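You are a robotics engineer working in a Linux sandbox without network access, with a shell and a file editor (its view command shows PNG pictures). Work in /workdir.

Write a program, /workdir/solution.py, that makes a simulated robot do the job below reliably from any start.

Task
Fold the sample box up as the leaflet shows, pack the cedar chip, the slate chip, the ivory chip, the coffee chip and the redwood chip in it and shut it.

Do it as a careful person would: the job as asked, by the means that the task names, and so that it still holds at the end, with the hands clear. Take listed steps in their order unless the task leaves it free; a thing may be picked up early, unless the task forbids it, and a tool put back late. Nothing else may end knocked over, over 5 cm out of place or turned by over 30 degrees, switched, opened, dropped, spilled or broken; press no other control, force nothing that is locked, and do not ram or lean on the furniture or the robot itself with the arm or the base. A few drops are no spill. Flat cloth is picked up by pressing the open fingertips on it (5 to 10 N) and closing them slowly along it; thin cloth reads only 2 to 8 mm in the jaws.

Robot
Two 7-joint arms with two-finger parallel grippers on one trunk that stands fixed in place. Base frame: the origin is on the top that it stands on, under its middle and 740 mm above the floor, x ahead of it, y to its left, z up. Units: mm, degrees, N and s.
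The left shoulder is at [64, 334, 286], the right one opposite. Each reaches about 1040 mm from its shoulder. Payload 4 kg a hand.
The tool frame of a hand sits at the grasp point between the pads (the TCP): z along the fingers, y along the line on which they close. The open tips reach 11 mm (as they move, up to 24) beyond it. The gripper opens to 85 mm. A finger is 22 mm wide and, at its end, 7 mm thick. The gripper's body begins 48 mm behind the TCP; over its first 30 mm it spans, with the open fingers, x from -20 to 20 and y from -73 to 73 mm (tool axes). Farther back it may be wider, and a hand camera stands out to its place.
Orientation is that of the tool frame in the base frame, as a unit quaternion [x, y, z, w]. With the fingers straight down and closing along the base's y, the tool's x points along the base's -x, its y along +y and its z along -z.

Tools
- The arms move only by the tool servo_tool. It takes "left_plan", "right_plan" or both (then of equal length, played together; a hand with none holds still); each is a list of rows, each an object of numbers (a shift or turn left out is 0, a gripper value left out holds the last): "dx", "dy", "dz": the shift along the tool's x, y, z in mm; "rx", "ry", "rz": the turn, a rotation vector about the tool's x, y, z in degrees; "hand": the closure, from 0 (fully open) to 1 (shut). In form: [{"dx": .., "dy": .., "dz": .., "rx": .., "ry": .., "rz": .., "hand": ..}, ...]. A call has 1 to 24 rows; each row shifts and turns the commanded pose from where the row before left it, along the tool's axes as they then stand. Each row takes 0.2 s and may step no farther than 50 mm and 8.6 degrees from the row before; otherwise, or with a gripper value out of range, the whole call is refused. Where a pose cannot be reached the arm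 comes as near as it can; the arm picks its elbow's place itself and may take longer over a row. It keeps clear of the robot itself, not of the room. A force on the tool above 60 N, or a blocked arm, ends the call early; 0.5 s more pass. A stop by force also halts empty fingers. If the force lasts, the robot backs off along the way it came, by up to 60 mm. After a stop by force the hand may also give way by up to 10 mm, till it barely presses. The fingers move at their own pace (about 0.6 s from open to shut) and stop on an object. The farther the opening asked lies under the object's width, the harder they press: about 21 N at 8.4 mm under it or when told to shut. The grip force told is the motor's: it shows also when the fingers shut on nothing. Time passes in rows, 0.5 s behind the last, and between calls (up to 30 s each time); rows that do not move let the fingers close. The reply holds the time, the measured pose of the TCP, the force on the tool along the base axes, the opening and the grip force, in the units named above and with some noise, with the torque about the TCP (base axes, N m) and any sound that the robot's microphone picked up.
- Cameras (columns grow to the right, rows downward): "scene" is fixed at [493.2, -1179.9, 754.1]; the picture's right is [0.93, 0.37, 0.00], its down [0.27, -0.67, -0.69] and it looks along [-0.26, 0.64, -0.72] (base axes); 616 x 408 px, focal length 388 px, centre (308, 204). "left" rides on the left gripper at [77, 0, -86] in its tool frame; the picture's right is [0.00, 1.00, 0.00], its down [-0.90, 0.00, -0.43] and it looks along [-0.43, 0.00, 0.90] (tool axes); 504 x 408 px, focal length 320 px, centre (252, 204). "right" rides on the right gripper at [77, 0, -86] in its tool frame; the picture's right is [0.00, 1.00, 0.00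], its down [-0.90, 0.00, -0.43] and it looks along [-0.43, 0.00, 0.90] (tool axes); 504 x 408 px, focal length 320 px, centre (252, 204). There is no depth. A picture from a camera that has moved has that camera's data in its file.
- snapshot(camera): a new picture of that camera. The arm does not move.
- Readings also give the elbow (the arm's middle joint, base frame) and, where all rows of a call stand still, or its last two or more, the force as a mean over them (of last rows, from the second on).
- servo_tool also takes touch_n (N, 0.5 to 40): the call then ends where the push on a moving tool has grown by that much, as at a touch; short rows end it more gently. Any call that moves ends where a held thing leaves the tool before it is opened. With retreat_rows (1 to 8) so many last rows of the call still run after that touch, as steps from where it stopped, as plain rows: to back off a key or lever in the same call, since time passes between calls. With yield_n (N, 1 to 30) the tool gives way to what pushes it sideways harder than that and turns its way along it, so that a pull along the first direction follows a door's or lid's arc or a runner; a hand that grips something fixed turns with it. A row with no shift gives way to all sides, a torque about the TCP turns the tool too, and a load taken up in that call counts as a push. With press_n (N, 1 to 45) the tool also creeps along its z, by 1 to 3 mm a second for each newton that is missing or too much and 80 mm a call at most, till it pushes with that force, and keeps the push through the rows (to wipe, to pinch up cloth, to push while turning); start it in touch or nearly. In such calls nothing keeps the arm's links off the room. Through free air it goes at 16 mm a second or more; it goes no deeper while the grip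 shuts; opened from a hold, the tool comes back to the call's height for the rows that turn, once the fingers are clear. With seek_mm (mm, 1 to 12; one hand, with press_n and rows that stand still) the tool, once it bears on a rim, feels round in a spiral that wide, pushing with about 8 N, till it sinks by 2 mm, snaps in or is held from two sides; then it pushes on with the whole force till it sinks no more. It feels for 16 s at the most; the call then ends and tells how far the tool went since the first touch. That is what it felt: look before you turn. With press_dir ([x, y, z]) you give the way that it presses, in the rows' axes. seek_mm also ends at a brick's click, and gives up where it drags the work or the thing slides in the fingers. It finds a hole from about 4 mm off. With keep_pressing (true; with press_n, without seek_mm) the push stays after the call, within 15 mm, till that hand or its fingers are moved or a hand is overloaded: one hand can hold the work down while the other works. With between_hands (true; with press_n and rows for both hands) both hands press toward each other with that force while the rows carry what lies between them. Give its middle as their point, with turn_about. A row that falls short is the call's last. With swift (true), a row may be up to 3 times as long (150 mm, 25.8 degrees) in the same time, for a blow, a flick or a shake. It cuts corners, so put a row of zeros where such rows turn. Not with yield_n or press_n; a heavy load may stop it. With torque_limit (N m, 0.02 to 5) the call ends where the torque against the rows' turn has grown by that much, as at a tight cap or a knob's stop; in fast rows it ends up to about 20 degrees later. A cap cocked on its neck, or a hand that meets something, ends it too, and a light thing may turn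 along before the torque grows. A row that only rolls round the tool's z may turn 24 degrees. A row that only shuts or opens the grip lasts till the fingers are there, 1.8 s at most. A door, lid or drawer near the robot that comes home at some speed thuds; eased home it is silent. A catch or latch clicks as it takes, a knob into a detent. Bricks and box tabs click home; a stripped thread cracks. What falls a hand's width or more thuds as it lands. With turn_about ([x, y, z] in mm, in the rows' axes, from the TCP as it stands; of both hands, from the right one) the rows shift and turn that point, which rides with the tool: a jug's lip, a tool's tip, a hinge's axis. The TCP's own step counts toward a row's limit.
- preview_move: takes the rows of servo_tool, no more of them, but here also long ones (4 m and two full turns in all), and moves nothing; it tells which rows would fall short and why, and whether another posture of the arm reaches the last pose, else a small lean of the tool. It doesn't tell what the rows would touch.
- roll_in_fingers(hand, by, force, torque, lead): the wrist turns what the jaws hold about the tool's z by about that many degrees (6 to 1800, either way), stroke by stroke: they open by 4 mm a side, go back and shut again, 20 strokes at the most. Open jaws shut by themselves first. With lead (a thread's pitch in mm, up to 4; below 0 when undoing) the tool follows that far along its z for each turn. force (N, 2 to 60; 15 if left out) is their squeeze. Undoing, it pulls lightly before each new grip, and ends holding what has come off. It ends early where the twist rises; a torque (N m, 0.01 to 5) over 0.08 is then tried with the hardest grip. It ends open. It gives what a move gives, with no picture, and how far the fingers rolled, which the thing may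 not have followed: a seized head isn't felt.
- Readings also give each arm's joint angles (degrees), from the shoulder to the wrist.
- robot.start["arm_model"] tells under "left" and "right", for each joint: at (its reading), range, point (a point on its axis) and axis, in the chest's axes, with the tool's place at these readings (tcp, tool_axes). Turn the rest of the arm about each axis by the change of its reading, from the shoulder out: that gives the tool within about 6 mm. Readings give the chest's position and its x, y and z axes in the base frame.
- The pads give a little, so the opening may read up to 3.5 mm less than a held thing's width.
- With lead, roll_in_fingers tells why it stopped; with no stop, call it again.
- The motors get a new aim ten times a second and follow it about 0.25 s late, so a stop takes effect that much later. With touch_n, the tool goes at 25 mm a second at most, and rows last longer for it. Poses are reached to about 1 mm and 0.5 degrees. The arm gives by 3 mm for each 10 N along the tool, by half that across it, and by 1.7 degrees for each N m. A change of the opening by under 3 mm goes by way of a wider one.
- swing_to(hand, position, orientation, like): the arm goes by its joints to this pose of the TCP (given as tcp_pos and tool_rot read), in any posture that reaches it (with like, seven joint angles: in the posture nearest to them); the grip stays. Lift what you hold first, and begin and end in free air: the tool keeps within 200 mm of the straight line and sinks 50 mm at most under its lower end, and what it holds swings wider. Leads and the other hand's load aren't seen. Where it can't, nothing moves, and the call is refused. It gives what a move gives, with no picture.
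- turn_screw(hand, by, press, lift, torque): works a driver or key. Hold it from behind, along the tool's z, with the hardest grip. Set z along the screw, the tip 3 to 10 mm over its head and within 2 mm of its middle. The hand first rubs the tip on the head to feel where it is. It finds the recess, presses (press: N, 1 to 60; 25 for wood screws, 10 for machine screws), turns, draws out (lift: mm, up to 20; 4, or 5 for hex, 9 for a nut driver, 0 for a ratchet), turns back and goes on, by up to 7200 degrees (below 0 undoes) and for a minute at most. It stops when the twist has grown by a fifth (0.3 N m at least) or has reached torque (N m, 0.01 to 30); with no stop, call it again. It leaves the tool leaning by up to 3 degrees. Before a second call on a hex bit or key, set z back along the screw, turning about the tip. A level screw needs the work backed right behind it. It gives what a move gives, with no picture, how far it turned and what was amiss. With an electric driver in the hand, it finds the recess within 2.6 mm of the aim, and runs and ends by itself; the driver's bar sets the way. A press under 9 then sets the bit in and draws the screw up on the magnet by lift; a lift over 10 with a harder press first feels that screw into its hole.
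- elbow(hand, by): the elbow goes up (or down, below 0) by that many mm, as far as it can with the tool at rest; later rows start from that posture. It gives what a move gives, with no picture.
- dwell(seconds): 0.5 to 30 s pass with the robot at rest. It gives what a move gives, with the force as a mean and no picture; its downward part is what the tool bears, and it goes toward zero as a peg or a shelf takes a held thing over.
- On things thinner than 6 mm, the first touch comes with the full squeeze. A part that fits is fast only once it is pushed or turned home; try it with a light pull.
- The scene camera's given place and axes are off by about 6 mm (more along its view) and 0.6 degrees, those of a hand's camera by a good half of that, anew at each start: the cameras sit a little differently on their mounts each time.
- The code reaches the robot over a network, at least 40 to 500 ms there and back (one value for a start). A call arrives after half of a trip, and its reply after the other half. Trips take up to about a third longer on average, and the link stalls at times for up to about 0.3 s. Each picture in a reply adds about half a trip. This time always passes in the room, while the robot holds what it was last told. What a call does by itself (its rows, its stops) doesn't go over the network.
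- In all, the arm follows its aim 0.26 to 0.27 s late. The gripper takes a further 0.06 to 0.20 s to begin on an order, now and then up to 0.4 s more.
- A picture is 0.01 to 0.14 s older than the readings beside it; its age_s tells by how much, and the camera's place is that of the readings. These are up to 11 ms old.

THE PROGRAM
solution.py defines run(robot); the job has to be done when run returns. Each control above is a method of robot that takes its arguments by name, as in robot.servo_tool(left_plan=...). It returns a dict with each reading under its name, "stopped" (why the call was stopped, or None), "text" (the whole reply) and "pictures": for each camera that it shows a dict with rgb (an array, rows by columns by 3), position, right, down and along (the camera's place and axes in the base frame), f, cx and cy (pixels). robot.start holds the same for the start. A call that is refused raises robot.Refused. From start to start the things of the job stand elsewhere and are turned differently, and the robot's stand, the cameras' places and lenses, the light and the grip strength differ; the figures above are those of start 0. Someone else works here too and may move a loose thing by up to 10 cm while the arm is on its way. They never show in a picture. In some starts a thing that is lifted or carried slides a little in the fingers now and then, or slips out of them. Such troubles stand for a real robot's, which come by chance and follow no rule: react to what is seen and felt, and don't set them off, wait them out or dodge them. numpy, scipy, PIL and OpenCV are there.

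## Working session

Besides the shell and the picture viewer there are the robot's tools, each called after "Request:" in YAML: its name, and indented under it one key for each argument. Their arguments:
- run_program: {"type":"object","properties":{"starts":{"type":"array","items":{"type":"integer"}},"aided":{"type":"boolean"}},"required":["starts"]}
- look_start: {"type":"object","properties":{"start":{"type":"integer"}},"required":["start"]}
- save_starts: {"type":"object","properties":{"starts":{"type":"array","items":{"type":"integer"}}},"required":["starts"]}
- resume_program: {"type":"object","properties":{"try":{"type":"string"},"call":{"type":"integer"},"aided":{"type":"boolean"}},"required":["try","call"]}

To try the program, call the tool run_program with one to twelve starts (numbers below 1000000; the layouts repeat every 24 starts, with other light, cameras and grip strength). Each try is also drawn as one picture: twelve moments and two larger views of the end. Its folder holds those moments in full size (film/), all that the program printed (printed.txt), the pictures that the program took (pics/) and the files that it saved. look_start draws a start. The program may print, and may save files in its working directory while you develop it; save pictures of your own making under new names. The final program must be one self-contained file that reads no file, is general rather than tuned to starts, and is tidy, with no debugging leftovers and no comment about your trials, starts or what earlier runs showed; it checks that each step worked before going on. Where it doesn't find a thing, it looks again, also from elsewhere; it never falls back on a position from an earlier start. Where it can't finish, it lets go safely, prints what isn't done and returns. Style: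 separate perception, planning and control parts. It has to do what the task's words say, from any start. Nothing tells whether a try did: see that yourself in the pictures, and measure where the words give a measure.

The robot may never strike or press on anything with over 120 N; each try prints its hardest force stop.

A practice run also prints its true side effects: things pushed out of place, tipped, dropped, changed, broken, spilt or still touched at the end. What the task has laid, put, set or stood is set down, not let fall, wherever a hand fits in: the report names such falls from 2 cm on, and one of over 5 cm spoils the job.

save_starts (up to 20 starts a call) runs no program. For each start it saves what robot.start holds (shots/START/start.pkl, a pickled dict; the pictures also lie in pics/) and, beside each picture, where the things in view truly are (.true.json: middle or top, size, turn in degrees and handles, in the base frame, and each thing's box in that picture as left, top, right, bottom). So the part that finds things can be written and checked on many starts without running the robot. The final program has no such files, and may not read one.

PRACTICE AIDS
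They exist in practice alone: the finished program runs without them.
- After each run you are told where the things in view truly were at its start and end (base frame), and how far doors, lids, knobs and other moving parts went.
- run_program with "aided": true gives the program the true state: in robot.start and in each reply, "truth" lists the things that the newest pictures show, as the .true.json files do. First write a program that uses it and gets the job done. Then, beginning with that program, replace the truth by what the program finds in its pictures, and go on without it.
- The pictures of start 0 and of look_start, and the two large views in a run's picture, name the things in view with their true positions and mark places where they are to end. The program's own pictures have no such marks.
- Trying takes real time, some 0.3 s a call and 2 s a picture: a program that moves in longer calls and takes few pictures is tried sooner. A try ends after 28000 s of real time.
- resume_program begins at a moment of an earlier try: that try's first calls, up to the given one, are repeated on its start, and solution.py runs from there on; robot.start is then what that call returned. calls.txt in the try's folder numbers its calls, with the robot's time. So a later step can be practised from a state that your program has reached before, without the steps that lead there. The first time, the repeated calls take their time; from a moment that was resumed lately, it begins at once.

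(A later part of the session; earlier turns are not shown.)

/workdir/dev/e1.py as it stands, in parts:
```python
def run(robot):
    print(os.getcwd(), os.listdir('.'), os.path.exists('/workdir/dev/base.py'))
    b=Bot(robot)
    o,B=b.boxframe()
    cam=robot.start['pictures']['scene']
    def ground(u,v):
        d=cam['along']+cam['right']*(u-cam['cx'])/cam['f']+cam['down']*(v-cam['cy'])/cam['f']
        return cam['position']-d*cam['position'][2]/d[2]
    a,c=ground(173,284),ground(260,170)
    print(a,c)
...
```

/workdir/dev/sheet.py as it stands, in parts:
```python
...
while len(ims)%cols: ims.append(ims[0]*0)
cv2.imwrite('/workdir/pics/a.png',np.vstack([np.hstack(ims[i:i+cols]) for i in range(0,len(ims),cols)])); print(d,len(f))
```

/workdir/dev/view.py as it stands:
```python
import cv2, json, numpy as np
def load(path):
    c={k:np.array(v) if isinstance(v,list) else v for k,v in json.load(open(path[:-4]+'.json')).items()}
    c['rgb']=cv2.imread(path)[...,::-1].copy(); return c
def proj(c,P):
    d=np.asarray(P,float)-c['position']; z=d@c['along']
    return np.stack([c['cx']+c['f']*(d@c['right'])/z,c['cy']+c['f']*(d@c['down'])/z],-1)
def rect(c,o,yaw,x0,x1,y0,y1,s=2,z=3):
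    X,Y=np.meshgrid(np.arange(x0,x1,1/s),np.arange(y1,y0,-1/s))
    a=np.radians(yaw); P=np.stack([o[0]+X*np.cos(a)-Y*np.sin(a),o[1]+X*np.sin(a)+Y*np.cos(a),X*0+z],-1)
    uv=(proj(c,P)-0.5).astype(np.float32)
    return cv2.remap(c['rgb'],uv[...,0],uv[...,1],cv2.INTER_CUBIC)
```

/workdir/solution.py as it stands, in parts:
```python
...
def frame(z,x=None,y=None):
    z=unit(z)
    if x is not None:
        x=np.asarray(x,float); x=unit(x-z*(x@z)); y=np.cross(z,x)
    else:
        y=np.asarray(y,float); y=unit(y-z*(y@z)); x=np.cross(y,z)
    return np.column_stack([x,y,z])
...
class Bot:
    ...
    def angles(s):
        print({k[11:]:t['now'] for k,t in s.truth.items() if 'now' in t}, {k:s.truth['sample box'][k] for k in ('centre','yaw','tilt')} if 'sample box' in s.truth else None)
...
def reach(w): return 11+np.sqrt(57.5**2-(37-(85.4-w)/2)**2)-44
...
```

Request:
run_program:
  starts: [22]
  aided: true

```text
start 22: the program ran to its end; ended at 27 s after 15 calls; force stops 0; side effects: none; picture: runs/019_start22/film.png
truly, at the start (base frame, mm): sample box middle [581.0, -249.0, 2.0], turned -167.0 degrees; cedar chip middle [143.0, -159.0, 10.0], turned 21.0 degrees; sample box inside top [582.0, -251.0, 3.0], turned -167.0 degrees; slate chip middle [407.0, 106.0, 10.0], turned 13.0 degrees; ivory chip middle [317.0, -210.0, 10.0], turned 143.0 degrees; coffee chip middle [295.0, -42.0, 10.0], turned 17.0 degrees; redwood chip middle [429.0, -11.0, 10.0], turned -131.0 degrees; sample box right lid wing middle [506.0, -491.0, 2.0], turned to 0.0 degrees (shut 90.0, open 0.0); sample box right back ear middle [473.0, -386.0, 2.0], turned to 0.0 degrees (shut 90.0, open 0.0); leaflet middle [290.0, -567.0, 133.0], turned 137.0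 degrees; sample box lid middle [628.0, -460.0, 2.0], turned to 0.0 degrees (shut 90.0, open 0.0); sample box back wall middle [605.0, -357.0, 2.0], turned to -0.0 degrees (shut 90.0, open 0.0); sample box lid flap middle [650.0, -559.0, 2.0], turned to 0.0 degrees (shut 90.0, open 0.0); sample box inner wall middle [545.0, -88.0, 2.0], turned to -0.0 degrees (shut 90.0, open 0.0); sample box right side middle [449.0, -279.0, 2.0], turned to 0.0 degrees (shut 90.0, open 0.0); sample box wall top middle [551.0, -114.0, 2.0], turned to -0.0 degrees (shut 90.0, open 0.0)
truly, at the end (base frame, mm): sample box middle [581.0, -249.0, 2.0], turned -167.0 degrees; cedar chip middle [143.0, -159.0, 10.0], turned 21.0 degrees; sample box inside top [582.0, -251.0, 3.0], turned -167.0 degrees; slate chip middle [407.0, 106.0, 10.0], turned 13.0 degrees; ivory chip middle [317.0, -210.0, 10.0], turned 143.0 degrees; coffee chip middle [295.0, -42.0, 10.0], turned 17.0 degrees; redwood chip middle [429.0, -11.0, 10.0], turned -131.0 degrees; sample box front wall middle [557.0, -141.0, 2.0], turned to -0.0 degrees (shut 90.0, open 0.0); sample box wall top middle [551.0, -114.0, 2.0], turned to -0.0 degrees (shut 90.0, open 0.0); sample box right front ear middle [425.0, -169.0, 2.0], turned to -0.0 degrees (shut 90.0, open 0.0); sample box right side middle [449.0, -279.0, 2.0], turned to 0.0 degrees (shut 90.0, open 0.0); sample box inner wall middle [545.0, -88.0, 2.0], turned to -0.0 degrees (shut 90.0, open 0.0); sample box back wall middle [605.0, -357.0, 2.0], turned to -0.0 degrees (shut 90.0, open 0.0); sample box right back ear middle [473.0, -386.0, 2.0], turned to 0.0 degrees (shut 90.0, open 0.0); sample box left front ear middle [689.0, -110.0, 2.0], turned to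 -0.0 degrees (shut 90.0, open 0.0); sample box left side middle [714.0, -220.0, 2.0], turned to 0.0 degrees (shut 90.0, open 0.0)
truly, parts that move: sample box right lid wing turns from 90 (shut) to 0 (open) degrees: 0 at the start, 0 to 0 on the way, 0 at the end; sample box right back ear turns from 90 (shut) to 0 (open) degrees: 0 at the start, 0 to 0 on the way, 0 at the end; sample box lid turns from 90 (shut) to 0 (open) degrees: 0 at the start, 0 to 0 on the way, 0 at the end; sample box back wall turns from 90 (shut) to 0 (open) degrees: -0 at the start, -0 to -0 on the way, -0 at the end; sample box lid flap turns from 90 (shut) to 0 (open) degrees: 0 at the start, 0 to 0 on the way, 0 at the end; sample box inner wall turns from 90 (shut) to 0 (open) degrees: -0 at the start, -0 to -0 on the way, -0 at the end; sample box right side turns from 90 (shut) to 0 (open) degrees: 0 at the start, 0 to 0 on the way, 0 at the end; sample box wall top turns from 90 (shut) to 0 (open) degrees: -0 at the start, -0 to -0 on the way, -0 at the end
right t 2.8 p [519.8, -201.1, 282.5] err [-0.2 -1.1  2.5] F [-0.6, 0.7, -0.4] w 85.2 stop None
left t 9.0 p [520.1, 120.1, 399.9] err [ 0.1  0.1 -0.1] F [-0.8, 0.2, -0.4] w 85.1 stop None
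right t 10.0 p [519.8, -201.1, 282.5] err [-0.2 -1.1  2.5] F [0.1, -0.4, 0.3] w 85.2 stop None
[47.6, 30.1, 53.1, 81.3, -24.0, 80.4, -174.2] [-24.0, 44.8, -19.1, 101.0, -80.8, 94.3, 142.3] [-0.001, 1.0, 0.0, 0.0]
right t 15.6 p [520.3, -200.8, 279.6] err [ 0.3 -0.8 -0.4] F [-0.1, 0.1, -0.4] w 85.2 stop None
[35.1, 25.8, 30.7, 81.2, -13.2, 76.5, -93.9] [-24.0, 44.8, -19.1, 101.0, -80.8, 94.3, 142.3] [0.707, -0.707, 0.001, -0.001]
right t 20.4 p [520.5, -199.8, 280.0] err [0.5 0.2 0. ] F [-0.4, 0.2, -0.6] w 0.0 stop None
[48.7, 31.0, 55.3, 81.6, -25.3, 80.5, -173.5] [-24.0, 44.8, -19.1, 101.0, -80.7, 94.3, 142.3] [0.002, 1.0, -0.001, 0.0]
right t 25.1 p [519.7, -200.6, 279.9] err [-0.3 -0.6 -0.1] F [0.1, 0.2, -2.0] w 0.0 stop None
[36.2, 26.1, 32.4, 81.0, -14.0, 77.1, -93.2] [-24.0, 44.8, -19.1, 101.0, -80.8, 94.3, 142.3] [0.708, -0.706, -0.001, 0.001]
```

```bash
cd /workdir && cat > /tmp/sil.py <<'E'
import sys; sys.path.insert(0,'/workdir/dev')
from view import *
import glob
fs=sorted(f for f in glob.glob('runs/019_start22/pics/*_left.png') if '000' not in f)
out=[]
for f in fs:
    c=load(f); s=1.6
    U,V=np.meshgrid(np.arange(-130,130,1/s),np.arange(-260,40,1/s))
    P=np.stack([520-U,U*0-200.5,280-V],-1)
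    uv=(proj(c,P)-0.5).astype(np.float32)
    im=cv2.remap(c['rgb'],uv[...,0],uv[...,1],cv2.INTER_CUBIC)
    im=(255*(im/255.)**0.6).astype(np.uint8)
    for v in range(-250,40,50):
        cv2.line(im,(0,int((v+260)*s)),(im.shape[1],int((v+260)*s)),(0,255,255),1); cv2.putText(im,str(v),(2,int((v+260)*s)-2),0,0.4,(255,255,0))
    for u in range(-100,101,50): cv2.line(im,(int((u+130)*s),0),(int((u+130)*s),im.shape[0]),(0,255,255),1)
    out.append(im)
cv2.imwrite('pics/a.png',np.hstack(out)[...,::-1]); print(c['position'])
E
python /tmp/sil.py
```

```text
[520.5 219.4 457.8]
```

View /workdir/pics/a.png

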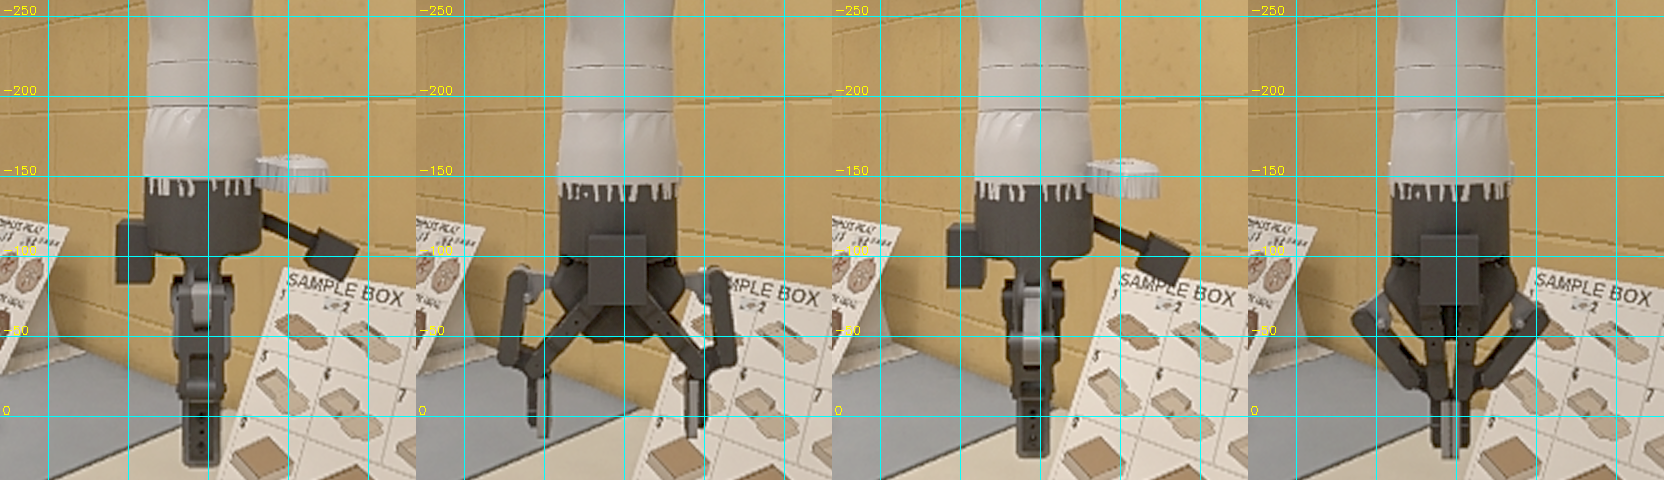

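```bash
mkdir -p /workdir/src && cd /workdir/src && cat > a_geom.py <<'E'
"""Folds the sample box, packs the five chips and shuts the lid.

Parts: geometry (the blank's net), perception, planning, control, and the job itself.
Lengths are in mm, angles in degrees, forces in N.
"""
import itertools

import cv2
import numpy as np
from scipy.spatial.transform import Rotation

# ======================================================================================
# Geometry
# ======================================================================================

UP = np.array([0.0, 0.0, 1.0])


class Trouble(Exception):
    """A step could not be planned or did not work."""


def unit(v):
    v = np.asarray(v, float)
    return v / np.maximum(np.linalg.norm(v, axis=-1, keepdims=True), 1e-9)


def dot(a, b):
    return np.sum(a * b, axis=-1)


def turn(axis, degrees):
    return Rotation.from_rotvec(unit(axis) * np.radians(degrees)).as_matrix()


def cosd(degrees):
    return np.cos(np.radians(degrees))


def sind(degrees):
    return np.sin(np.radians(degrees))


def wrap(degrees, period=360.0):
    return (degrees + period / 2) % period - period / 2


def heading(degrees):
    return np.array([cosd(degrees), sind(degrees), 0.0])


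def bearing(v):
    return np.degrees(np.arctan2(v[..., 1], v[..., 0]))


def tool_frame(along, closing):
    """Orientation of a hand whose fingers point `along` and close along `closing`."""
    z = unit(along)
    y = unit(closing - z * (closing @ z))
    return np.column_stack([np.cross(y, z), y, z])


def tip_reach(width):
    """How far the fingertips stand out beyond the TCP at this opening."""
    return np.sqrt(57.5 ** 2 - (width / 2 - 5.7) ** 2) - 33.0


CARD = 3.0
WALL = 48.0
SIDE_X, EAR_Y, END_Y, LID_Y, FLAP_Y, WING_X = 111.5, 83.3, 86.5, 134.4, 297.7, 107.0


def _net():
    """The flat blank: panel -> (parent, point on its crease, direction away from it, outline).

    The origin is the middle of the base, X runs to the right side and Y towards the lid.
    """
    def strip(half, y0, y1):
        return [(-half, y0), (half, y0), (half, y1), (-half, y1)]

    inner = [(109.5, -141.5), (106.5, -186.5), (80, -186.5), (78, -189.3), (48.5, -189.3), (46.5, -186.5)]
    net = {
        "base": (None, (0, 0), (0, 1), strip(SIDE_X, -END_Y, END_Y)),
        "front wall": ("base", (0, -END_Y), (0, -1), strip(SIDE_X, -END_Y, -134.6)),
        "wall top": ("front wall", (0, -134.6), (0, -1), strip(110.0, -134.6, -141.5)),
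        "inner wall": ("wall top", (0, -141.5), (0, -1), inner + [(-x, y) for x, y in inner[::-1]]),
        "back wall": ("base", (0, END_Y), (0, 1), strip(SIDE_X, END_Y, LID_Y)),
        "lid": ("back wall", (0, LID_Y), (0, 1), strip(WING_X, LID_Y, FLAP_Y)),
        "lid flap": ("lid", (0, FLAP_Y), (0, 1), [(-102, FLAP_Y), (102, FLAP_Y), (90, 336), (-90, 336)]),
    }
    for word, s in (("right", 1), ("left", -1)):
        def mirrored(points):
            return [(s * x, y) for x, y in points]

        side = word + " side"
        net[side] = ("base", (s * SIDE_X, 0), (s, 0),
                     mirrored([(SIDE_X, -EAR_Y), (159.5, -EAR_Y), (159.5, EAR_Y), (SIDE_X, EAR_Y)]))
        net[word + " front ear"] = (side, (s * 136, -EAR_Y), (0, -1), mirrored(
            [(114.5, -EAR_Y), (114.5, -142), (147.5, -142), (157.5, -123.5), (157.5, -EAR_Y)]))
        net[word + " back ear"] = (side, (s * 136, EAR_Y), (0, 1), mirrored(
            [(114.5, EAR_Y), (114.5, 137.5), (147.5, 137.5), (157.5, 118.5), (157.5, EAR_Y)]))
        net[word + " lid wing"] = ("lid", (s * WING_X, 225), (s, 0), mirrored(
            [(WING_X, 140), (117, 146), (126, 152), (137, 167), (146.8, 185), (146.5, 275), (WING_X, 290)]))
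    return {name: (parent, np.array([*at, CARD / 2]), np.array([*out, 0.0]), np.array(outline, float))
            for name, (parent, at, out, outline) in net.items()}


NET = _net()


class Box:
    """Where the blank lies and how far each of its creases is folded."""

    def __init__(self, origin, yaw, angles=None):
        self.origin = np.array([origin[0], origin[1], 0.0])
        self.yaw = float(yaw)
        self.angles = dict.fromkeys(NET, 0.0) | (angles or {})
        self.axes = turn(UP, self.yaw)
        self._placed = {None: (self.axes, self.origin)}

    def folded(self, angles):
        return Box(self.origin, self.yaw, self.angles | angles)

    def placement(self, panel):
        """Rotation and shift that take the panel from the flat net to the base frame."""
        if panel not in self._placed:
            parent, at, out, _ = NET[panel]
            rot, shift = self.placement(parent)
            own = turn(np.cross(out, UP), self.angles[panel])
            self._placed[panel] = rot @ own, shift + rot @ (at - own @ at)
        return self._placed[panel]

    def point(self, p, panel=None):
        rot, shift = self.placement(panel)
        return np.asarray(p, float) @ rot.T + shift

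    def local(self, p):
        return (np.asarray(p, float) - self.origin) @ self.axes

    def outline(self, panel, height=CARD / 2):
        flat = NET[panel][3]
        return self.point(np.column_stack([flat, np.full(len(flat), height)]), panel)

    def crease(self, panel):
        """A point on the panel's crease, its unfolded direction and the side it folds to."""
        parent, at, out, _ = NET[panel]
        rot = self.placement(parent)[0]
        return self.point(at, parent), rot @ out, rot @ UP

    def plates(self, without=()):
        """The panels as rectangles (middle, axes, half sizes)."""
        plates = []
        for panel, (_, _, _, flat) in NET.items():
            if panel not in without:
                low, high = flat.min(0), flat.max(0)
                plates.append((self.point([*(low + high) / 2, CARD / 2], panel), self.placement(panel)[0],
                               np.array([*(high - low) / 2, CARD / 2])))
        return plates

E
cat > c_plan.py <<'E'

# ======================================================================================
# Planning
# ======================================================================================

HANDS = ("left", "right")
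UPPER_ARM, FOREARM, WRIST = 420.8, 314.3, 309.5
OPEN = 85.3


def other(hand):
    return HANDS[1 - HANDS.index(hand)]


def hand_spheres(width):
    """Spheres (x, y, z, radius) that cover a hand in its tool frame; the first four are the fingers."""
    y, tip, k = width / 2, tip_reach(width), width / OPEN
    finger = [(0, y + 4, tip - 9, 9), (0, y + 6, tip - 26, 11), (0, y + 18, tip - 49, 16),
              (0, 36 + 26 * k, -42 - 13 * k, 16), (0, 47 + 10 * k, -60 - 20 * k, 16),
              (0, 18, -68, 21), (58, 18, -152, 26)]
    pairs = [(x, s * y, z, r) for x, y, z, r in finger for s in (1, -1)]
    trunk = [(0, 0, z, 41) for z in (-120, -155, -190, -225)] + [(0, 0, -265, 47), (0, 0, -WRIST, 50)]
    return np.array(pairs + trunk + [(-43, 0, -103, 27), (80, 0, -100, 26)], float)


class Arm:
    """Reach and shape of one arm with its elbow up, for many tool poses at once."""

    def __init__(self, start, hand):
        joints = np.array(start["arm_model"][hand]["point"])
        chest = np.array(start["chest position"])
        self.shoulder = chest + [joints[0][0], joints[0][1], joints[1][2]]
        self.foot = self.shoulder * [1, 1, 0]

    def posture(self, p, rot):
        """Elbow, wrist and the wrist's three joint angles."""
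        z = rot[..., 2]
        wrist = p - WRIST * z
        span = np.linalg.norm(wrist - self.shoulder, axis=-1, keepdims=True)
        u = (wrist - self.shoulder) / span
        across = unit(np.cross(UP, u))
        along = np.minimum((UPPER_ARM ** 2 - FOREARM ** 2 + span ** 2) / (2 * span), UPPER_ARM)
        elbow = self.shoulder + along * u + np.sqrt(UPPER_ARM ** 2 - along ** 2) * np.cross(u, across)
        fore = unit(wrist - elbow)
        bend_axis = unit(np.cross(fore, z))
        zero = np.cross(z, bend_axis)
        twist = np.arctan2(dot(np.cross(across, bend_axis), fore), dot(across, bend_axis))
        bend = np.arccos(np.clip(dot(fore, z), -1, 1))
        roll = np.arctan2(dot(np.cross(zero, rot[..., 0]), z), dot(zero, rot[..., 0]))
        return elbow, wrist, np.degrees([twist, bend, roll])

    def slack(self, p, rot):
        """How far each pose is from the arm's limits, in mm or half degrees; below 0 it is out of reach."""
        _, wrist, (twist, bend, roll) = self.posture(p, rot)
        arm = wrist - self.shoulder
        span = np.linalg.norm(arm, axis=-1)
        return np.min([span - 262, 718 - span, np.hypot(arm[..., 0], arm[..., 1]) - 150,
                       2 * (140 - abs(twist)), 2 * (bend - 14), 2 * (113 - bend), 2 * (168 - abs(roll)),
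                       2 * (165 - abs(bearing(arm)))], axis=0)

    def spheres(self, p, rot, width):
        """Centres (pose, sphere, xyz) and radii of the spheres that cover the hand and the arm."""
        hand = hand_spheres(width)
        elbow, wrist, _ = self.posture(p, rot)
        links = [wrist + (elbow - wrist) * t for t in (0.2, 0.4, 0.6, 0.8, 1.0)]
        links += [elbow + (self.shoulder - elbow) * t for t in (0.2, 0.4, 0.6, 0.8)]
        centres = np.concatenate([p[:, None] + np.einsum("nij,kj->nki", rot, hand[:, :3]), np.stack(links, 1)], 1)
        return centres, np.concatenate([hand[:, 3], [52, 55, 58, 62, 68, 66, 62, 58, 55]])

    def column(self):
        return np.array([self.foot + UP * z for z in np.arange(20, 301, 40)]), np.full(8, 52.0)

    def encode(self, pose):
        """Coordinates in which a straight line between two reachable poses stays reachable."""
        p, rot = pose
        _, wrist, (_, _, roll) = self.posture(p, rot)
        arm = wrist - self.shoulder
        z = turn(UP, -bearing(arm)) @ rot[:, 2]
        lean = unit(z[:2]) * np.degrees(np.arccos(np.clip(-z[2], -1, 1)))
        return np.array([bearing(arm), np.hypot(*arm[:2]), p[2], *lean, roll])

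    def decode(self, q):
        azimuth, radius, height, lean, roll = q[:, 0], q[:, 1], q[:, 2], q[:, 3:5], q[:, 5]
        tilt = np.linalg.norm(lean, axis=1)
        swing = Rotation.from_rotvec(np.outer(azimuth, UP), degrees=True)
        z = swing.apply(np.column_stack([unit(lean) * sind(tilt)[:, None], -cosd(tilt)]))
        p = self.foot + swing.apply(np.outer(radius, [1, 0, 0])) + WRIST * z
        p[:, 2] = height
        x = unit(np.cross(swing.apply([0, 1, 0]), z))
        rot = np.stack([x, np.cross(z, x), z], -1)
        extra = roll - self.posture(p, rot)[2][2]
        return p, rot @ Rotation.from_rotvec(np.outer(extra, UP), degrees=True).as_matrix()


def plate_gap(centres, radii, plates):
    """Least gap between spheres and blocks (middle, axes, half sizes), for each pose."""
    gap = np.full(len(centres), 1e3)
    for middle, axes, half in plates:
        outside = np.maximum(abs((centres - middle) @ axes) - half, 0)
        gap = np.minimum(gap, (np.linalg.norm(outside, axis=-1) - radii).min(1))
    return gap


def sphere_gap(centres, radii, body):
    """Least gap between spheres and a resting body of spheres, for each pose."""
    flat = centres.reshape(-1, 3)
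    squared = dot(flat, flat)[:, None] + dot(body[0], body[0]) - 2 * flat @ body[0].T
    gaps = (np.sqrt(np.maximum(squared, 0)) - body[1]).min(1)
    return (gaps.reshape(centres.shape[:2]) - radii).min(1)


def stack(poses):
    return np.array([p for p, _ in poses]), np.array([rot for _, rot in poses])


def lifted(pose, height):
    return pose[0] + UP * height, pose[1]


class Planner:
    """Picks tool poses and paths that the arms reach without touching anything unasked."""

    def __init__(self, start):
        self.arms = {hand: Arm(start, hand) for hand in HANDS}
        self.blocks = []
        self.rng = np.random.default_rng(0)

    def body(self, hand, pose, width):
        centres, radii = self.arms[hand].spheres(*stack([pose]), width)
        return centres[0], radii

    def margins(self, hand, p, rot, width, plates=(), body=None, touching=False):
        """The least of reach and clearances for each pose; below 0 the pose is not usable.

        With `touching` the fingers are meant to touch the table and the plates.
        """
        arm = self.arms[hand]
        centres, radii = arm.spheres(p, rot, width)
        skip = 4 if touching else 0
        own = len(radii) - 6
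        margins = [arm.slack(p, rot),
                   3 * ((centres[:, skip:, 2] - radii[skip:]).min(1) - 5),
                   plate_gap(centres, radii, self.blocks) - 8,
                   3 * (plate_gap(centres[:, skip:], radii[skip:], plates) - (0 if touching else 10)),
                   sphere_gap(centres[:, :own], radii[:own], arm.column()) - 15,
                   sphere_gap(centres, radii, self.arms[other(hand)].column()) - 15]
        if body is not None:
            margins.append(sphere_gap(centres, radii, body) - 15)
        return np.min(margins, axis=0)

    def route(self, hand, start, goal, width, plates, body):
        """Poses along a free path between two poses in free air."""
        arm = self.arms[hand]
        a, b = arm.encode(start), arm.encode(goal)
        scale = np.array([7.0, 1, 1, 5, 5, 4])
        ends = self.margins(hand, *stack([start, goal]), width, plates, body)
        need = min(0.0, ends.min() - 3)

        def sampled(points):
            legs = [np.linspace(u, v, int(np.linalg.norm((v - u) * scale) / 25) + 2)[1:]
                    for u, v in zip(points, points[1:])]
            return arm.decode(np.concatenate(legs))

        def raised(q, height):
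            return np.array([q[0], q[1], max(q[2], height), *q[3:]])

        def detours():
            yield []
            for height in (150, 220, 300, 380):
                yield [raised(a, height), raised(b, height)]
            for spread in np.linspace(0.3, 1.5, 400):
                middle = (a + b) / 2 + self.rng.normal(size=6) * [25, 120, 80, 15, 15, 30] * spread
                middle = raised(middle, 150)
                yield [middle]
                yield [raised(a + (middle - a) * self.rng.random(6), 120), middle,
                       raised(b + (middle - b) * self.rng.random(6), 120)]

        for via in detours():
            p, rot = sampled([a, *via, b])
            if self.margins(hand, p, rot, width, plates, body).min() >= need:
                return list(zip(p, rot))[:-1] + [goal]
        raise Trouble(f"no free path for the {hand} hand")

E
cat > d_ctl.py <<'E'

# ======================================================================================
# Control
# ======================================================================================

class Hands:
    """Turns poses into servo rows and keeps the latest readings."""

    def __init__(self, robot):
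        self.robot = robot
        self.reading = robot.start
        self.aim = {hand: self.pose(hand) for hand in HANDS}

    def note(self, reply):
        if "left_tcp_pos" in reply:
            self.reading = reply
        return reply

    def pose(self, hand):
        return (np.array(self.reading[hand + "_tcp_pos"], float),
                Rotation.from_quat(self.reading[hand + "_tool_rot"]).as_matrix())

    def force(self, hand):
        return np.array(self.reading[hand + "_force"], float)

    def width(self, hand):
        return float(np.clip(self.reading[hand + "_width"], 0, OPEN))

    def picture(self, camera):
        return self.note(self.robot.snapshot(camera=camera))["pictures"][camera]

    def rows(self, hand, poses, step, width):
        p, rot = self.aim[hand]
        rows = []
        for q, goal in poses:
            spin = Rotation.from_matrix(rot.T @ goal).as_rotvec(degrees=True)
            n = int(max(1, np.ceil(np.linalg.norm(q - p) / step), np.ceil(np.linalg.norm(spin) / 8.4)))
            shift, bit = (q - p) / n, Rotation.from_rotvec(spin / n, degrees=True).as_matrix()
            for _ in range(n):
                rows.append(dict(zip(("dx", "dy", "dz", "rx", "ry", "rz"), map(float, [*rot.T @ shift, *spin / n]))))
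                p, rot = p + shift, rot @ bit
        if width is not None:
            rows[0]["hand"] = float(np.clip(1 - width / OPEN, 0, 1))
        return rows

    def move(self, hand, poses, step=45.0, width=None, **options):
        """Runs the hand through the poses; True if a touch ended the move early."""
        rows = self.rows(hand, poses, step, width)
        for first in range(0, len(rows), 24):
            reply = self.note(self.robot.servo_tool(**{hand + "_plan": rows[first:first + 24]}, **options))
            short = "out of reach" in reply["text"] or "short by" in reply["text"]
            if reply["stopped"] or short:
                self.resync(hand)
                if short or "touch_n" not in options:
                    raise Trouble(f"the {hand} hand was stopped: {reply['stopped'] or reply['text'][:300]}")
                return True
        if options:
            self.resync(hand)
        else:
            self.aim[hand] = poses[-1]
        return False

    def resync(self, hand):
        """Takes the pose that the arm is told to hold from its measured pose and its give under load."""
        p, rot = self.pose(hand)
        self.aim[hand] = p - rot @ (rot.T @ self.force(hand) * [0.15, 0.15, 0.35]), rot

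    def settle(self, hand, pose):
        """Ends a move in free air exactly on the pose."""
        self.move(hand, [pose] * 2)
        self.aim[hand] = self.pose(hand)
        self.move(hand, [pose] * 2)

    def wait(self, hand, rows=3, width=None):
        self.move(hand, [self.aim[hand]] * rows, width=width)

    def press(self, hand, way, force, poses=None, rows=8, **options):
        """Pushes along `way` with a set force, at rest or through the poses."""
        rot = self.aim[hand][1]
        self.move(hand, poses or [self.aim[hand]] * rows, press_n=float(force),
                  press_dir=[float(v) for v in rot.T @ unit(way)], **options)

E
cat > x_dev.py <<'E'

np.set_printoptions(suppress=True, precision=1, linewidth=200)
class Dev:
    def __init__(s, robot):
        s.robot=robot; s.H=Hands(robot); s.P=Planner(robot.start); s.T={}
        note=s.H.note
        def n2(rep):
            for t in rep.get('truth',[]) or []: s.T[t['name']]=t
            return note(rep)
        s.H.note=n2; n2(robot.start)
    def look(s,*cams):
        for c in cams or ('scene',): s.H.picture(c)
        t=s.T['sample box']
        s.box=Box(t['centre'],t['yaw'],{k[11:]:v['now'] for k,v in s.T.items() if 'now' in v})
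        if 'leaflet' in s.T or hasattr(s,'leaf'):
            c,y=(s.T['leaflet']['centre'],s.T['leaflet']['yaw']) if 'leaflet' in s.T else s.leaf
            ax=turn(UP,y); ax=ax if (ax[:,1]@(np.array(c)-s.box.origin))>0 else turn(UP,y+180)
            s.P.blocks=[(np.array(c)-ax[:,1]*30,ax@turn([1,0,0],-28),np.array([215,5,152.]))]
        return s.box
    def say(s,tag,h=None):
        b=s.box; t=s.T['sample box']
        out=[tag,'box',np.array(t['centre']),t['yaw'],t['tilt'],{''.join(w[0] for w in k.split()) if ' ' in k else k:round(v) for k,v in b.angles.items() if abs(v)>0.6}]
        if h:
            p,R=s.H.pose(h); w=s.H.width(h)
            out+=['|',h[0],'tip',b.local(p+R[:,2]*tip_reach(w)),'w',w,'F',s.H.force(h)@b.axes]
        print(*out)
    def body(s,h): return s.P.body(h,s.H.pose(h),s.H.width(h))
    def travel(s,h,goal,width=None):
        w=max(s.H.width(h),width or 0)
        path=s.P.route(h,s.H.aim[h],goal,w,s.box.plates(),s.body(other(h)))
        s.H.move(h,path,width=width)
    def best(s,h,cands,width,without=(),avoid=True):
        """cands: (cost,poses,info)"""
        out=[]
        for cost,poses,info in cands:
            m=s.P.margins(h,*stack(poses),width,s.box.plates(without),s.body(other(h)) if avoid else None,True).min()
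            out.append((cost-min(m,15)+(1000 if m<0 else 0),m,poses,info))
        out.sort(key=lambda t:t[0]); print(' best',h,round(out[0][1],1),out[0][3])
        if out[0][1]<0: raise Trouble('none')
        return out[0][2],out[0][3]
    def hold(s,h,X,Y,force=25,w=60,z=CARD):
        spot=s.box.point([X,Y,z]); az=bearing(spot-s.P.arms[h].shoulder); c=[]
        for d in (-30,-15,0,15,30):
            for pitch in range(0,61,5):
              for flip in (1,-1):
                f=heading(az+d); R=tool_frame(f*sind(pitch)-UP*cosd(pitch),flip*np.cross(UP,f))
                p=spot+UP*11*sind(pitch)-R[:,2]*tip_reach(w)
                c.append((pitch*0.5+abs(d)*0.1+(5 if R[2,0]<0 else 0),[(p+UP*70,R),(p,R)],(d,pitch,flip)))
        (a,b),_=s.best(h,c,w,avoid=False)
        s.travel(h,a,w); s.H.move(h,[lifted(b,4)]); s.H.press(h,-UP,force,keep_pressing=True)
    def release(s,h,up=70):
        s.H.resync(h); a=s.H.aim[h]; s.H.move(h,[lifted(a,12)],step=6); s.H.move(h,[lifted(a,up)]*2); s.H.aim[h]=s.H.pose(h)
E
cat > ../mk.sh <<'E'
#!/bin/bash
cd /workdir; cat src/a_geom.py src/c_plan.py src/d_ctl.py src/x_dev.py dev/$1.py > solution.py; python -c "import ast;ast.parse(open('solution.py').read())"
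E
chmod +x ../mk.sh; cd ..; python - <<'E'
import json
for s in (1,4,14,17,22):
    T=json.load(open(f'shots/{s}/pics/000_scene.true.json'))
    T=T if isinstance(T,list) else T.get('things',T)
    print([t for t in T if t['name']=='leaflet'])
import glob
for s in range(24):
    for f in glob.glob(f'shots/{s}/pics/*.true.json'):
        T=json.load(open(f)); T=T if isinstance(T,list) else T.get('things',T)
        for t in T:
            if t['name']=='leaflet': print(s,t['centre'],t['yaw'],end='; ')
E
```

```text
[{'name': 'leaflet', 'centre': [-64.0, -649.0, 133.0], 'size': [420.0, 193.0, 265.0], 'yaw': 72.0, 'tilt': 0, 'foot_top_z': [0.0, 265.0], 'box': [91, 85, 264, 261]}]
[{'name': 'leaflet', 'centre': [480.0, 654.0, 133.0], 'size': [420.0, 193.0, 265.0], 'yaw': -81.0, 'tilt': 0, 'foot_top_z': [0.0, 265.0], 'box': [38, 114, 223, 320]}]
[{'name': 'leaflet', 'centre': [281.0, -500.0, 133.0], 'size': [420.0, 193.0, 265.0], 'yaw': 149.0, 'tilt': 0, 'foot_top_z': [0.0, 265.0], 'box': [19, 0, 234, 208]}]
[{'name': 'leaflet', 'centre': [490.0, 461.0, 133.0], 'size': [420.0, 193.0, 265.0], 'yaw': -96.0, 'tilt': 0, 'foot_top_z': [0.0, 265.0], 'box': [134, 72, 276, 244]}]
[{'name': 'leaflet', 'centre': [290.0, -567.0, 133.0], 'size': [420.0, 193.0, 265.0], 'yaw': 137.0, 'tilt': 0, 'foot_top_z': [0.0, 265.0], 'box': [0, 44, 224, 244]}]
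1 [-64.0, -649.0, 133.0] 72.0; 1 [-64.0, -649.0, 133.0] 72.0; 1 [-64.0, -649.0, 133.0] 72.0; 4 [480.0, 654.0, 133.0] -81.0; 4 [480.0, 654.0, 133.0] -81.0; 4 [480.0, 654.0, 133.0] -81.0; 14 [281.0, -500.0, 133.0] 149.0; 14 [281.0, -500.0, 133.0] 149.0; 14 [281.0, -500.0, 133.0] 149.0; 17 [490.0, 461.0, 133.0] -96.0; 17 [490.0, 461.0, 133.0] -96.0; 17 [490.0, 461.0, 133.0] -96.0; 22 [290.0, -567.0, 133.0] 137.0; 22 [290.0, -567.0, 133.0] 137.0; 22 [290.0, -567.0, 133.0] 137.0; 
```

```bash
cd /workdir && cat > /tmp/lf.py <<'E'
import sys; sys.path.insert(0,'/workdir/dev'); sys.path.insert(0,'/workdir/src')
from view import *; from a_geom import *
out=[]
for s,(c0,yaw) in {1:([-64,-649],72),14:([281,-500],149),22:([290,-567],137),4:([480,654],-81)}.items():
    c=load(f'shots/{s}/pics/000_scene.png'); im=cv2.resize(c['rgb'],None,fx=2,fy=2,interpolation=cv2.INTER_CUBIC)
    A=turn(UP,yaw); o=np.array([*c0,0.])
    for yt,col in ((0,(255,0,0)),(48,(0,255,0)),(96,(0,0,255))):
        P=np.array([[-210,-96,0],[210,-96,0],[210,yt,265],[-210,yt,265]])@A.T+o
        cv2.polylines(im,[(proj(c,P)*2).astype(np.int32)],True,col,1)
    out.append(im[:660,:600])
cv2.imwrite('pics/a.png',np.vstack([np.hstack(out[:2]),np.hstack(out[2:])])[...,::-1])
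c=load('shots/2/pics/000_scene.png')
for u,v in ((161,296),(241,188)):
    d=c['along']+c['right']*(u-c['cx'])/c['f']+c['down']*(v-c['cy'])/c['f']; print(c['position']-d*c['position'][2]/d[2])
E
python /tmp/lf.py
```

```text
[ -16.24536113 -817.00395477    0.        ]
[  21.75130504 -424.30940474    0.        ]
```

View /workdir/pics/a.png

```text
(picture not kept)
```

```bash
cd /workdir && sed -i 's/np.array(c)-ax\[:,1\]\*30,ax@turn(\[1,0,0\],-28)/np.array(c)-ax[:,1]*21,ax@turn([1,0,0],-30)/' src/x_dev.py
cat > dev/f1.py <<'E'
def run(robot):
    D=Dev(robot); H=D.H; D.leaf=([-93,-606,133],84.5); D.look()
    D.hold('left',-30,0,25); D.look('left'); D.say('hold','left')
    name='right side'; h='right'
    def cands():
        at,e,n=D.box.crease(name); a=np.cross(e,n); out=[]
        for along in (0,20,40):
          for pitch in range(-30,31,5):
            for flip in (1,-1):
                R=turn(e,pitch)@tool_frame(-n,flip*a)
                def pose(th,r=48,dz=0,gap=0):
                    edge=at+D.box.axes[:,1]*along+r*(e*cosd(th)+n*sind(th))
                    return edge+e*(11+gap)+UP*(7*abs(sind(pitch))-1.5+dz)-R[:,2]*tip_reach(0),R
                out.append((abs(pitch)+along*0.05,[pose(0,gap=4,dz=70),pose(0,gap=4),pose(45),pose(90),pose(130,dz=5)],(pitch,flip,along)))
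        return out
    poses,info=D.best(h,cands(),0,without=[name,'right front ear','right back ear'])
    D.travel(h,poses[0],0); H.settle(h,lifted(poses[1],5)); D.say('above',h)
    H.move(h,[lifted(poses[1],-1.5)]*3,step=3); D.say('down',h)
    at,e,n=D.box.crease(name)
    H.press(h,-e,12,rows=8); D.look('right'); D.say('pressed',h)
    for k in range(4):
        H.press(h,-e,12,poses=[lifted(H.aim[h],6)],step=1.5); D.look('right'); D.say('lift',h)
    D.look('scene','left'); D.say('end','left')
E
./mk.sh f1
```

```text
(no output)
```

Request:
run_program:
  starts: [2]
  aided: true

```text
start 2: the program ran to its end; ended at 31 s after 22 calls; force stops 0; side effects: sample box is still touched; picture: runs/020_start2/film.png
truly, at the start (base frame, mm): sample box middle [285.0, -547.0, 2.0], turned -179.0 degrees; cedar chip middle [235.0, -258.0, 10.0], turned -21.0 degrees; sample box inside top [285.0, -548.0, 3.0], turned -179.0 degrees; slate chip middle [335.0, -249.0, 10.0], turned -178.0 degrees; ivory chip middle [273.0, -144.0, 10.0], turned 155.0 degrees; coffee chip middle [152.0, -151.0, 10.0], turned -4.0 degrees; redwood chip middle [144.0, -254.0, 10.0], turned -98.0 degrees; sample box left side middle [420.0, -544.0, 2.0], turned to 0.0 degrees (shut 90.0, open 0.0); sample box left back ear middle [422.0, -654.0, 2.0], turned to 0.0 degrees (shut 90.0, open 0.0); sample box left front ear middle [418.0, -431.0, 2.0], turned to -0.0 degrees (shut 90.0, open 0.0); sample box left lid wing middle [415.0, -763.0, 2.0], turned to 0.0 degrees (shut 90.0, open 0.0); sample box back wall middle [287.0, -657.0, 2.0], turned to -0.0 degrees (shut 90.0, open 0.0); sample box front wall middle [282.0, -436.0, 2.0], turned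 to -0.0 degrees (shut 90.0, open 0.0); sample box lid middle [289.0, -763.0, 2.0], turned to 0.0 degrees (shut 90.0, open 0.0); sample box wall top middle [282.0, -408.0, 2.0], turned to -0.0 degrees (shut 90.0, open 0.0); sample box inner wall middle [281.0, -382.0, 2.0], turned to -0.0 degrees (shut 90.0, open 0.0)
truly, at the end (base frame, mm): sample box middle [291.0, -553.0, 2.0], turned -179.0 degrees; sample box inside top [291.0, -554.0, 3.0], turned -179.0 degrees; slate chip middle [335.0, -249.0, 10.0], turned -178.0 degrees; ivory chip middle [273.0, -144.0, 10.0], turned 155.0 degrees; coffee chip middle [152.0, -151.0, 10.0], turned -4.0 degrees; redwood chip middle [144.0, -254.0, 10.0], turned -98.0 degrees; sample box right side middle [155.0, -554.0, 2.0], turned to 0.0 degrees (shut 90.0, open 0.0); sample box right back ear middle [157.0, -665.0, 2.0], turned to 0.1 degrees (shut 90.0, open 0.0); sample box front wall middle [290.0, -442.0, 2.0], turned to 0.0 degrees (shut 90.0, open 0.0); sample box left side middle [427.0, -551.0, 2.0], turned to 0.2 degrees (shut 90.0, open 0.0); sample box back wall middle [293.0, -663.0, 2.0], turned to 0.0 degrees (shut 90.0, open 0.0); sample box wall top middle [289.0, -415.0, 2.0], turned to 0.0 degrees (shut 90.0, open 0.0); sample box right front ear middle [154.0, -442.0, 2.0], turned to 0.0 degrees (shut 90.0, open 0.0); sample box left front ear middle [425.0, -439.0, 2.0], turned to 0.0 degrees (shut 90.0, open 0.0); sample box inner wall middle [289.0, -388.0, 2.0], turned to 0.0 degrees (shut 90.0, open 0.0); sample box left back ear middle [428.0, -661.0, 2.0], turned to 0.1 degrees (shut 90.0, open 0.0)
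truly, parts that move: sample box left side turns from 90 (shut) to 0 (open) degrees: 0 at the start, 0 to 0.2 on the way, 0.2 at the end; sample box left back ear turns from 90 (shut) to 0 (open) degrees: 0 at the start, 0 to 0.1 on the way, 0.1 at the end; sample box left front ear turns from 90 (shut) to 0 (open) degrees: -0 at the start, -0 to -0 on the way, 0 at the end; sample box left lid wing turns from 90 (shut) to 0 (open) degrees: 0 at the start, 0 to 0 on the way, 0 at the end; sample box back wall turns from 90 (shut) to 0 (open) degrees: -0 at the start, -0 to 0.1 on the way, 0 at the end; sample box front wall turns from 90 (shut) to 0 (open) degrees: -0 at the start, -0 to -0 on the way, 0 at the end; sample box lid turns from 90 (shut) to 0 (open) degrees: 0 at the start, 0 to 0 on the way, 0 at the end; sample box wall top turns from 90 (shut) to 0 (open) degrees: -0 at the start, -0 to -0 on the way, 0 at the end
 best left 14.9 (0, 40, -1)
hold box [ 286. -551.    2.] -179.0 0 {} | l tip [-32.6   1.8   9.3] w 61.7 F [ 2.2 -7.3 23.4]
 best right 18.6 (-10, 1, 20)
above box [ 286. -551.    2.] -179.0 0 {} | r tip [175.   20.3   5. ] w 0.1 F [-0.9 -0.5 -0.1]
down box [ 286. -551.    2.] -179.0 0 {} | r tip [174.2  21.    0.4] w 0.1 F [ 3.6 -0.2 11.1]
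pressed box [ 286. -552.    2.] -179.0 0 {} | r tip [170.1  20.4   0.2] w 0.1 F [12.7 -0.9 12. ]
lift box [ 289. -552.    2.] -179.0 0 {'rs': 2} | r tip [170.7  20.8   2.2] w 0.1 F [8.  2.1 0.2]
lift box [ 290. -553.    2.] -179.0 0 {'rs': 9} | r tip [169.7  19.4   7.7] w 0.1 F [ 8.6  2.  -1.8]
lift box [ 291. -553.    2.] -179.0 0 {} | r tip [164.8  18.   14.9] w 0.1 F [-0.5 -0.1  0. ]
lift box [ 291. -553.    2.] -179.0 0 {} | r tip [148.5  17.8  21.4] w 0.1 F [ 0.5 -0.2  0.3]
end box [ 291. -553.    2.] -179.0 0 {} | l tip [-31.4   2.4   9.3] w 61.2 F [-1.4 -3.  23.7]
```

```bash
cd /workdir && cat > dev/f1.py <<'E'
def side(D,name,h,push,hold,hx):
    H=D.H
    D.hold(other(h),hx,0,hold); D.look(other(h)); D.say('hold',other(h))
    def cands():
        at,e,n=D.box.crease(name); a=np.cross(e,n); out=[]
        for along in (0,20,40):
          for pitch in range(-30,31,5):
            for flip in (1,-1):
                R=turn(e,pitch)@tool_frame(-n,flip*a)
                def pose(th,r=48,dz=0,gap=0,R=R,along=along,pitch=pitch):
                    edge=at+D.box.axes[:,1]*along+r*(e*cosd(th)+n*sind(th))
                    return edge+e*(11+gap)+UP*(7*abs(sind(pitch))-1.5+dz)-R[:,2]*tip_reach(0),R
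                out.append((abs(pitch)+along*0.05,[pose(0,gap=4,dz=70),pose(0,gap=4),pose(45),pose(90),pose(130,dz=5)],(pitch,flip,along,pose)))
        return out
    poses,info=D.best(h,cands(),0,without=[k for k in NET if name.split()[0] in k]); pose=info[3]
    D.travel(h,poses[0],0); H.settle(h,lifted(poses[1],5))
    H.move(h,[lifted(poses[1],-0.5)]*3,step=3); D.say('down',h)
    at,e,n=D.box.crease(name)
    H.press(h,-e,push,rows=5); D.say('pressed',h)
    off=H.aim[h][0]-pose(0)[0]; off-=UP*off[2]; print('off',off@e)
    H.press(h,-e,push,poses=[(pose(t)[0]+off,pose(0)[1]) for t in (0,3,8,14,20,26)]); D.say('lift',h); print(H.force(other(h))@D.box.axes)
    D.look(h); D.say('lift',h)
    H.move(h,[pose(t,dz=-4) for t in (40,55,70)]+[pose(70,dz=-10)]); D.look(h); D.say('70',h)
    H.move(h,[pose(t,dz=-10,r=r) for t,r in ((80,48),(90,46),(105,45))]+[pose(105,dz=-10,r=45)]); D.look(h); D.say('105',h)
    R=pose(0)[1]; mid=at+D.box.axes[:,1]*info[2]
    def flat(th,r=36):
        c=mid+r*(e*cosd(th)+n*sind(th))+1.5*(e*sind(th)-n*cosd(th))
        return c+e*11+UP*7*abs(sind(info[0]))-R[:,2]*tip_reach(0),R
    for t in (135,165):
        H.move(h,[flat(t-15),flat(t),flat(t)]); D.look(h); D.say(t,h)
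    H.move(h,[flat(t) for t in (150,130,110,90,80)]+[lifted(flat(80),60)]); D.look(h); D.say('free',h)
    H.aim[h]=H.pose(h); D.travel(h,lifted(H.aim[h],100))
    D.release(other(h))
def run(robot):
    D=Dev(robot); H=D.H; D.leaf=([-93,-606,133],84.5); D.look()
    side(D,'right side','right',16,35,-30)
    side(D,'left side','right',12,35,30)
    D.look('scene')
E
./mk.sh f1
```

```text
(no output)
```

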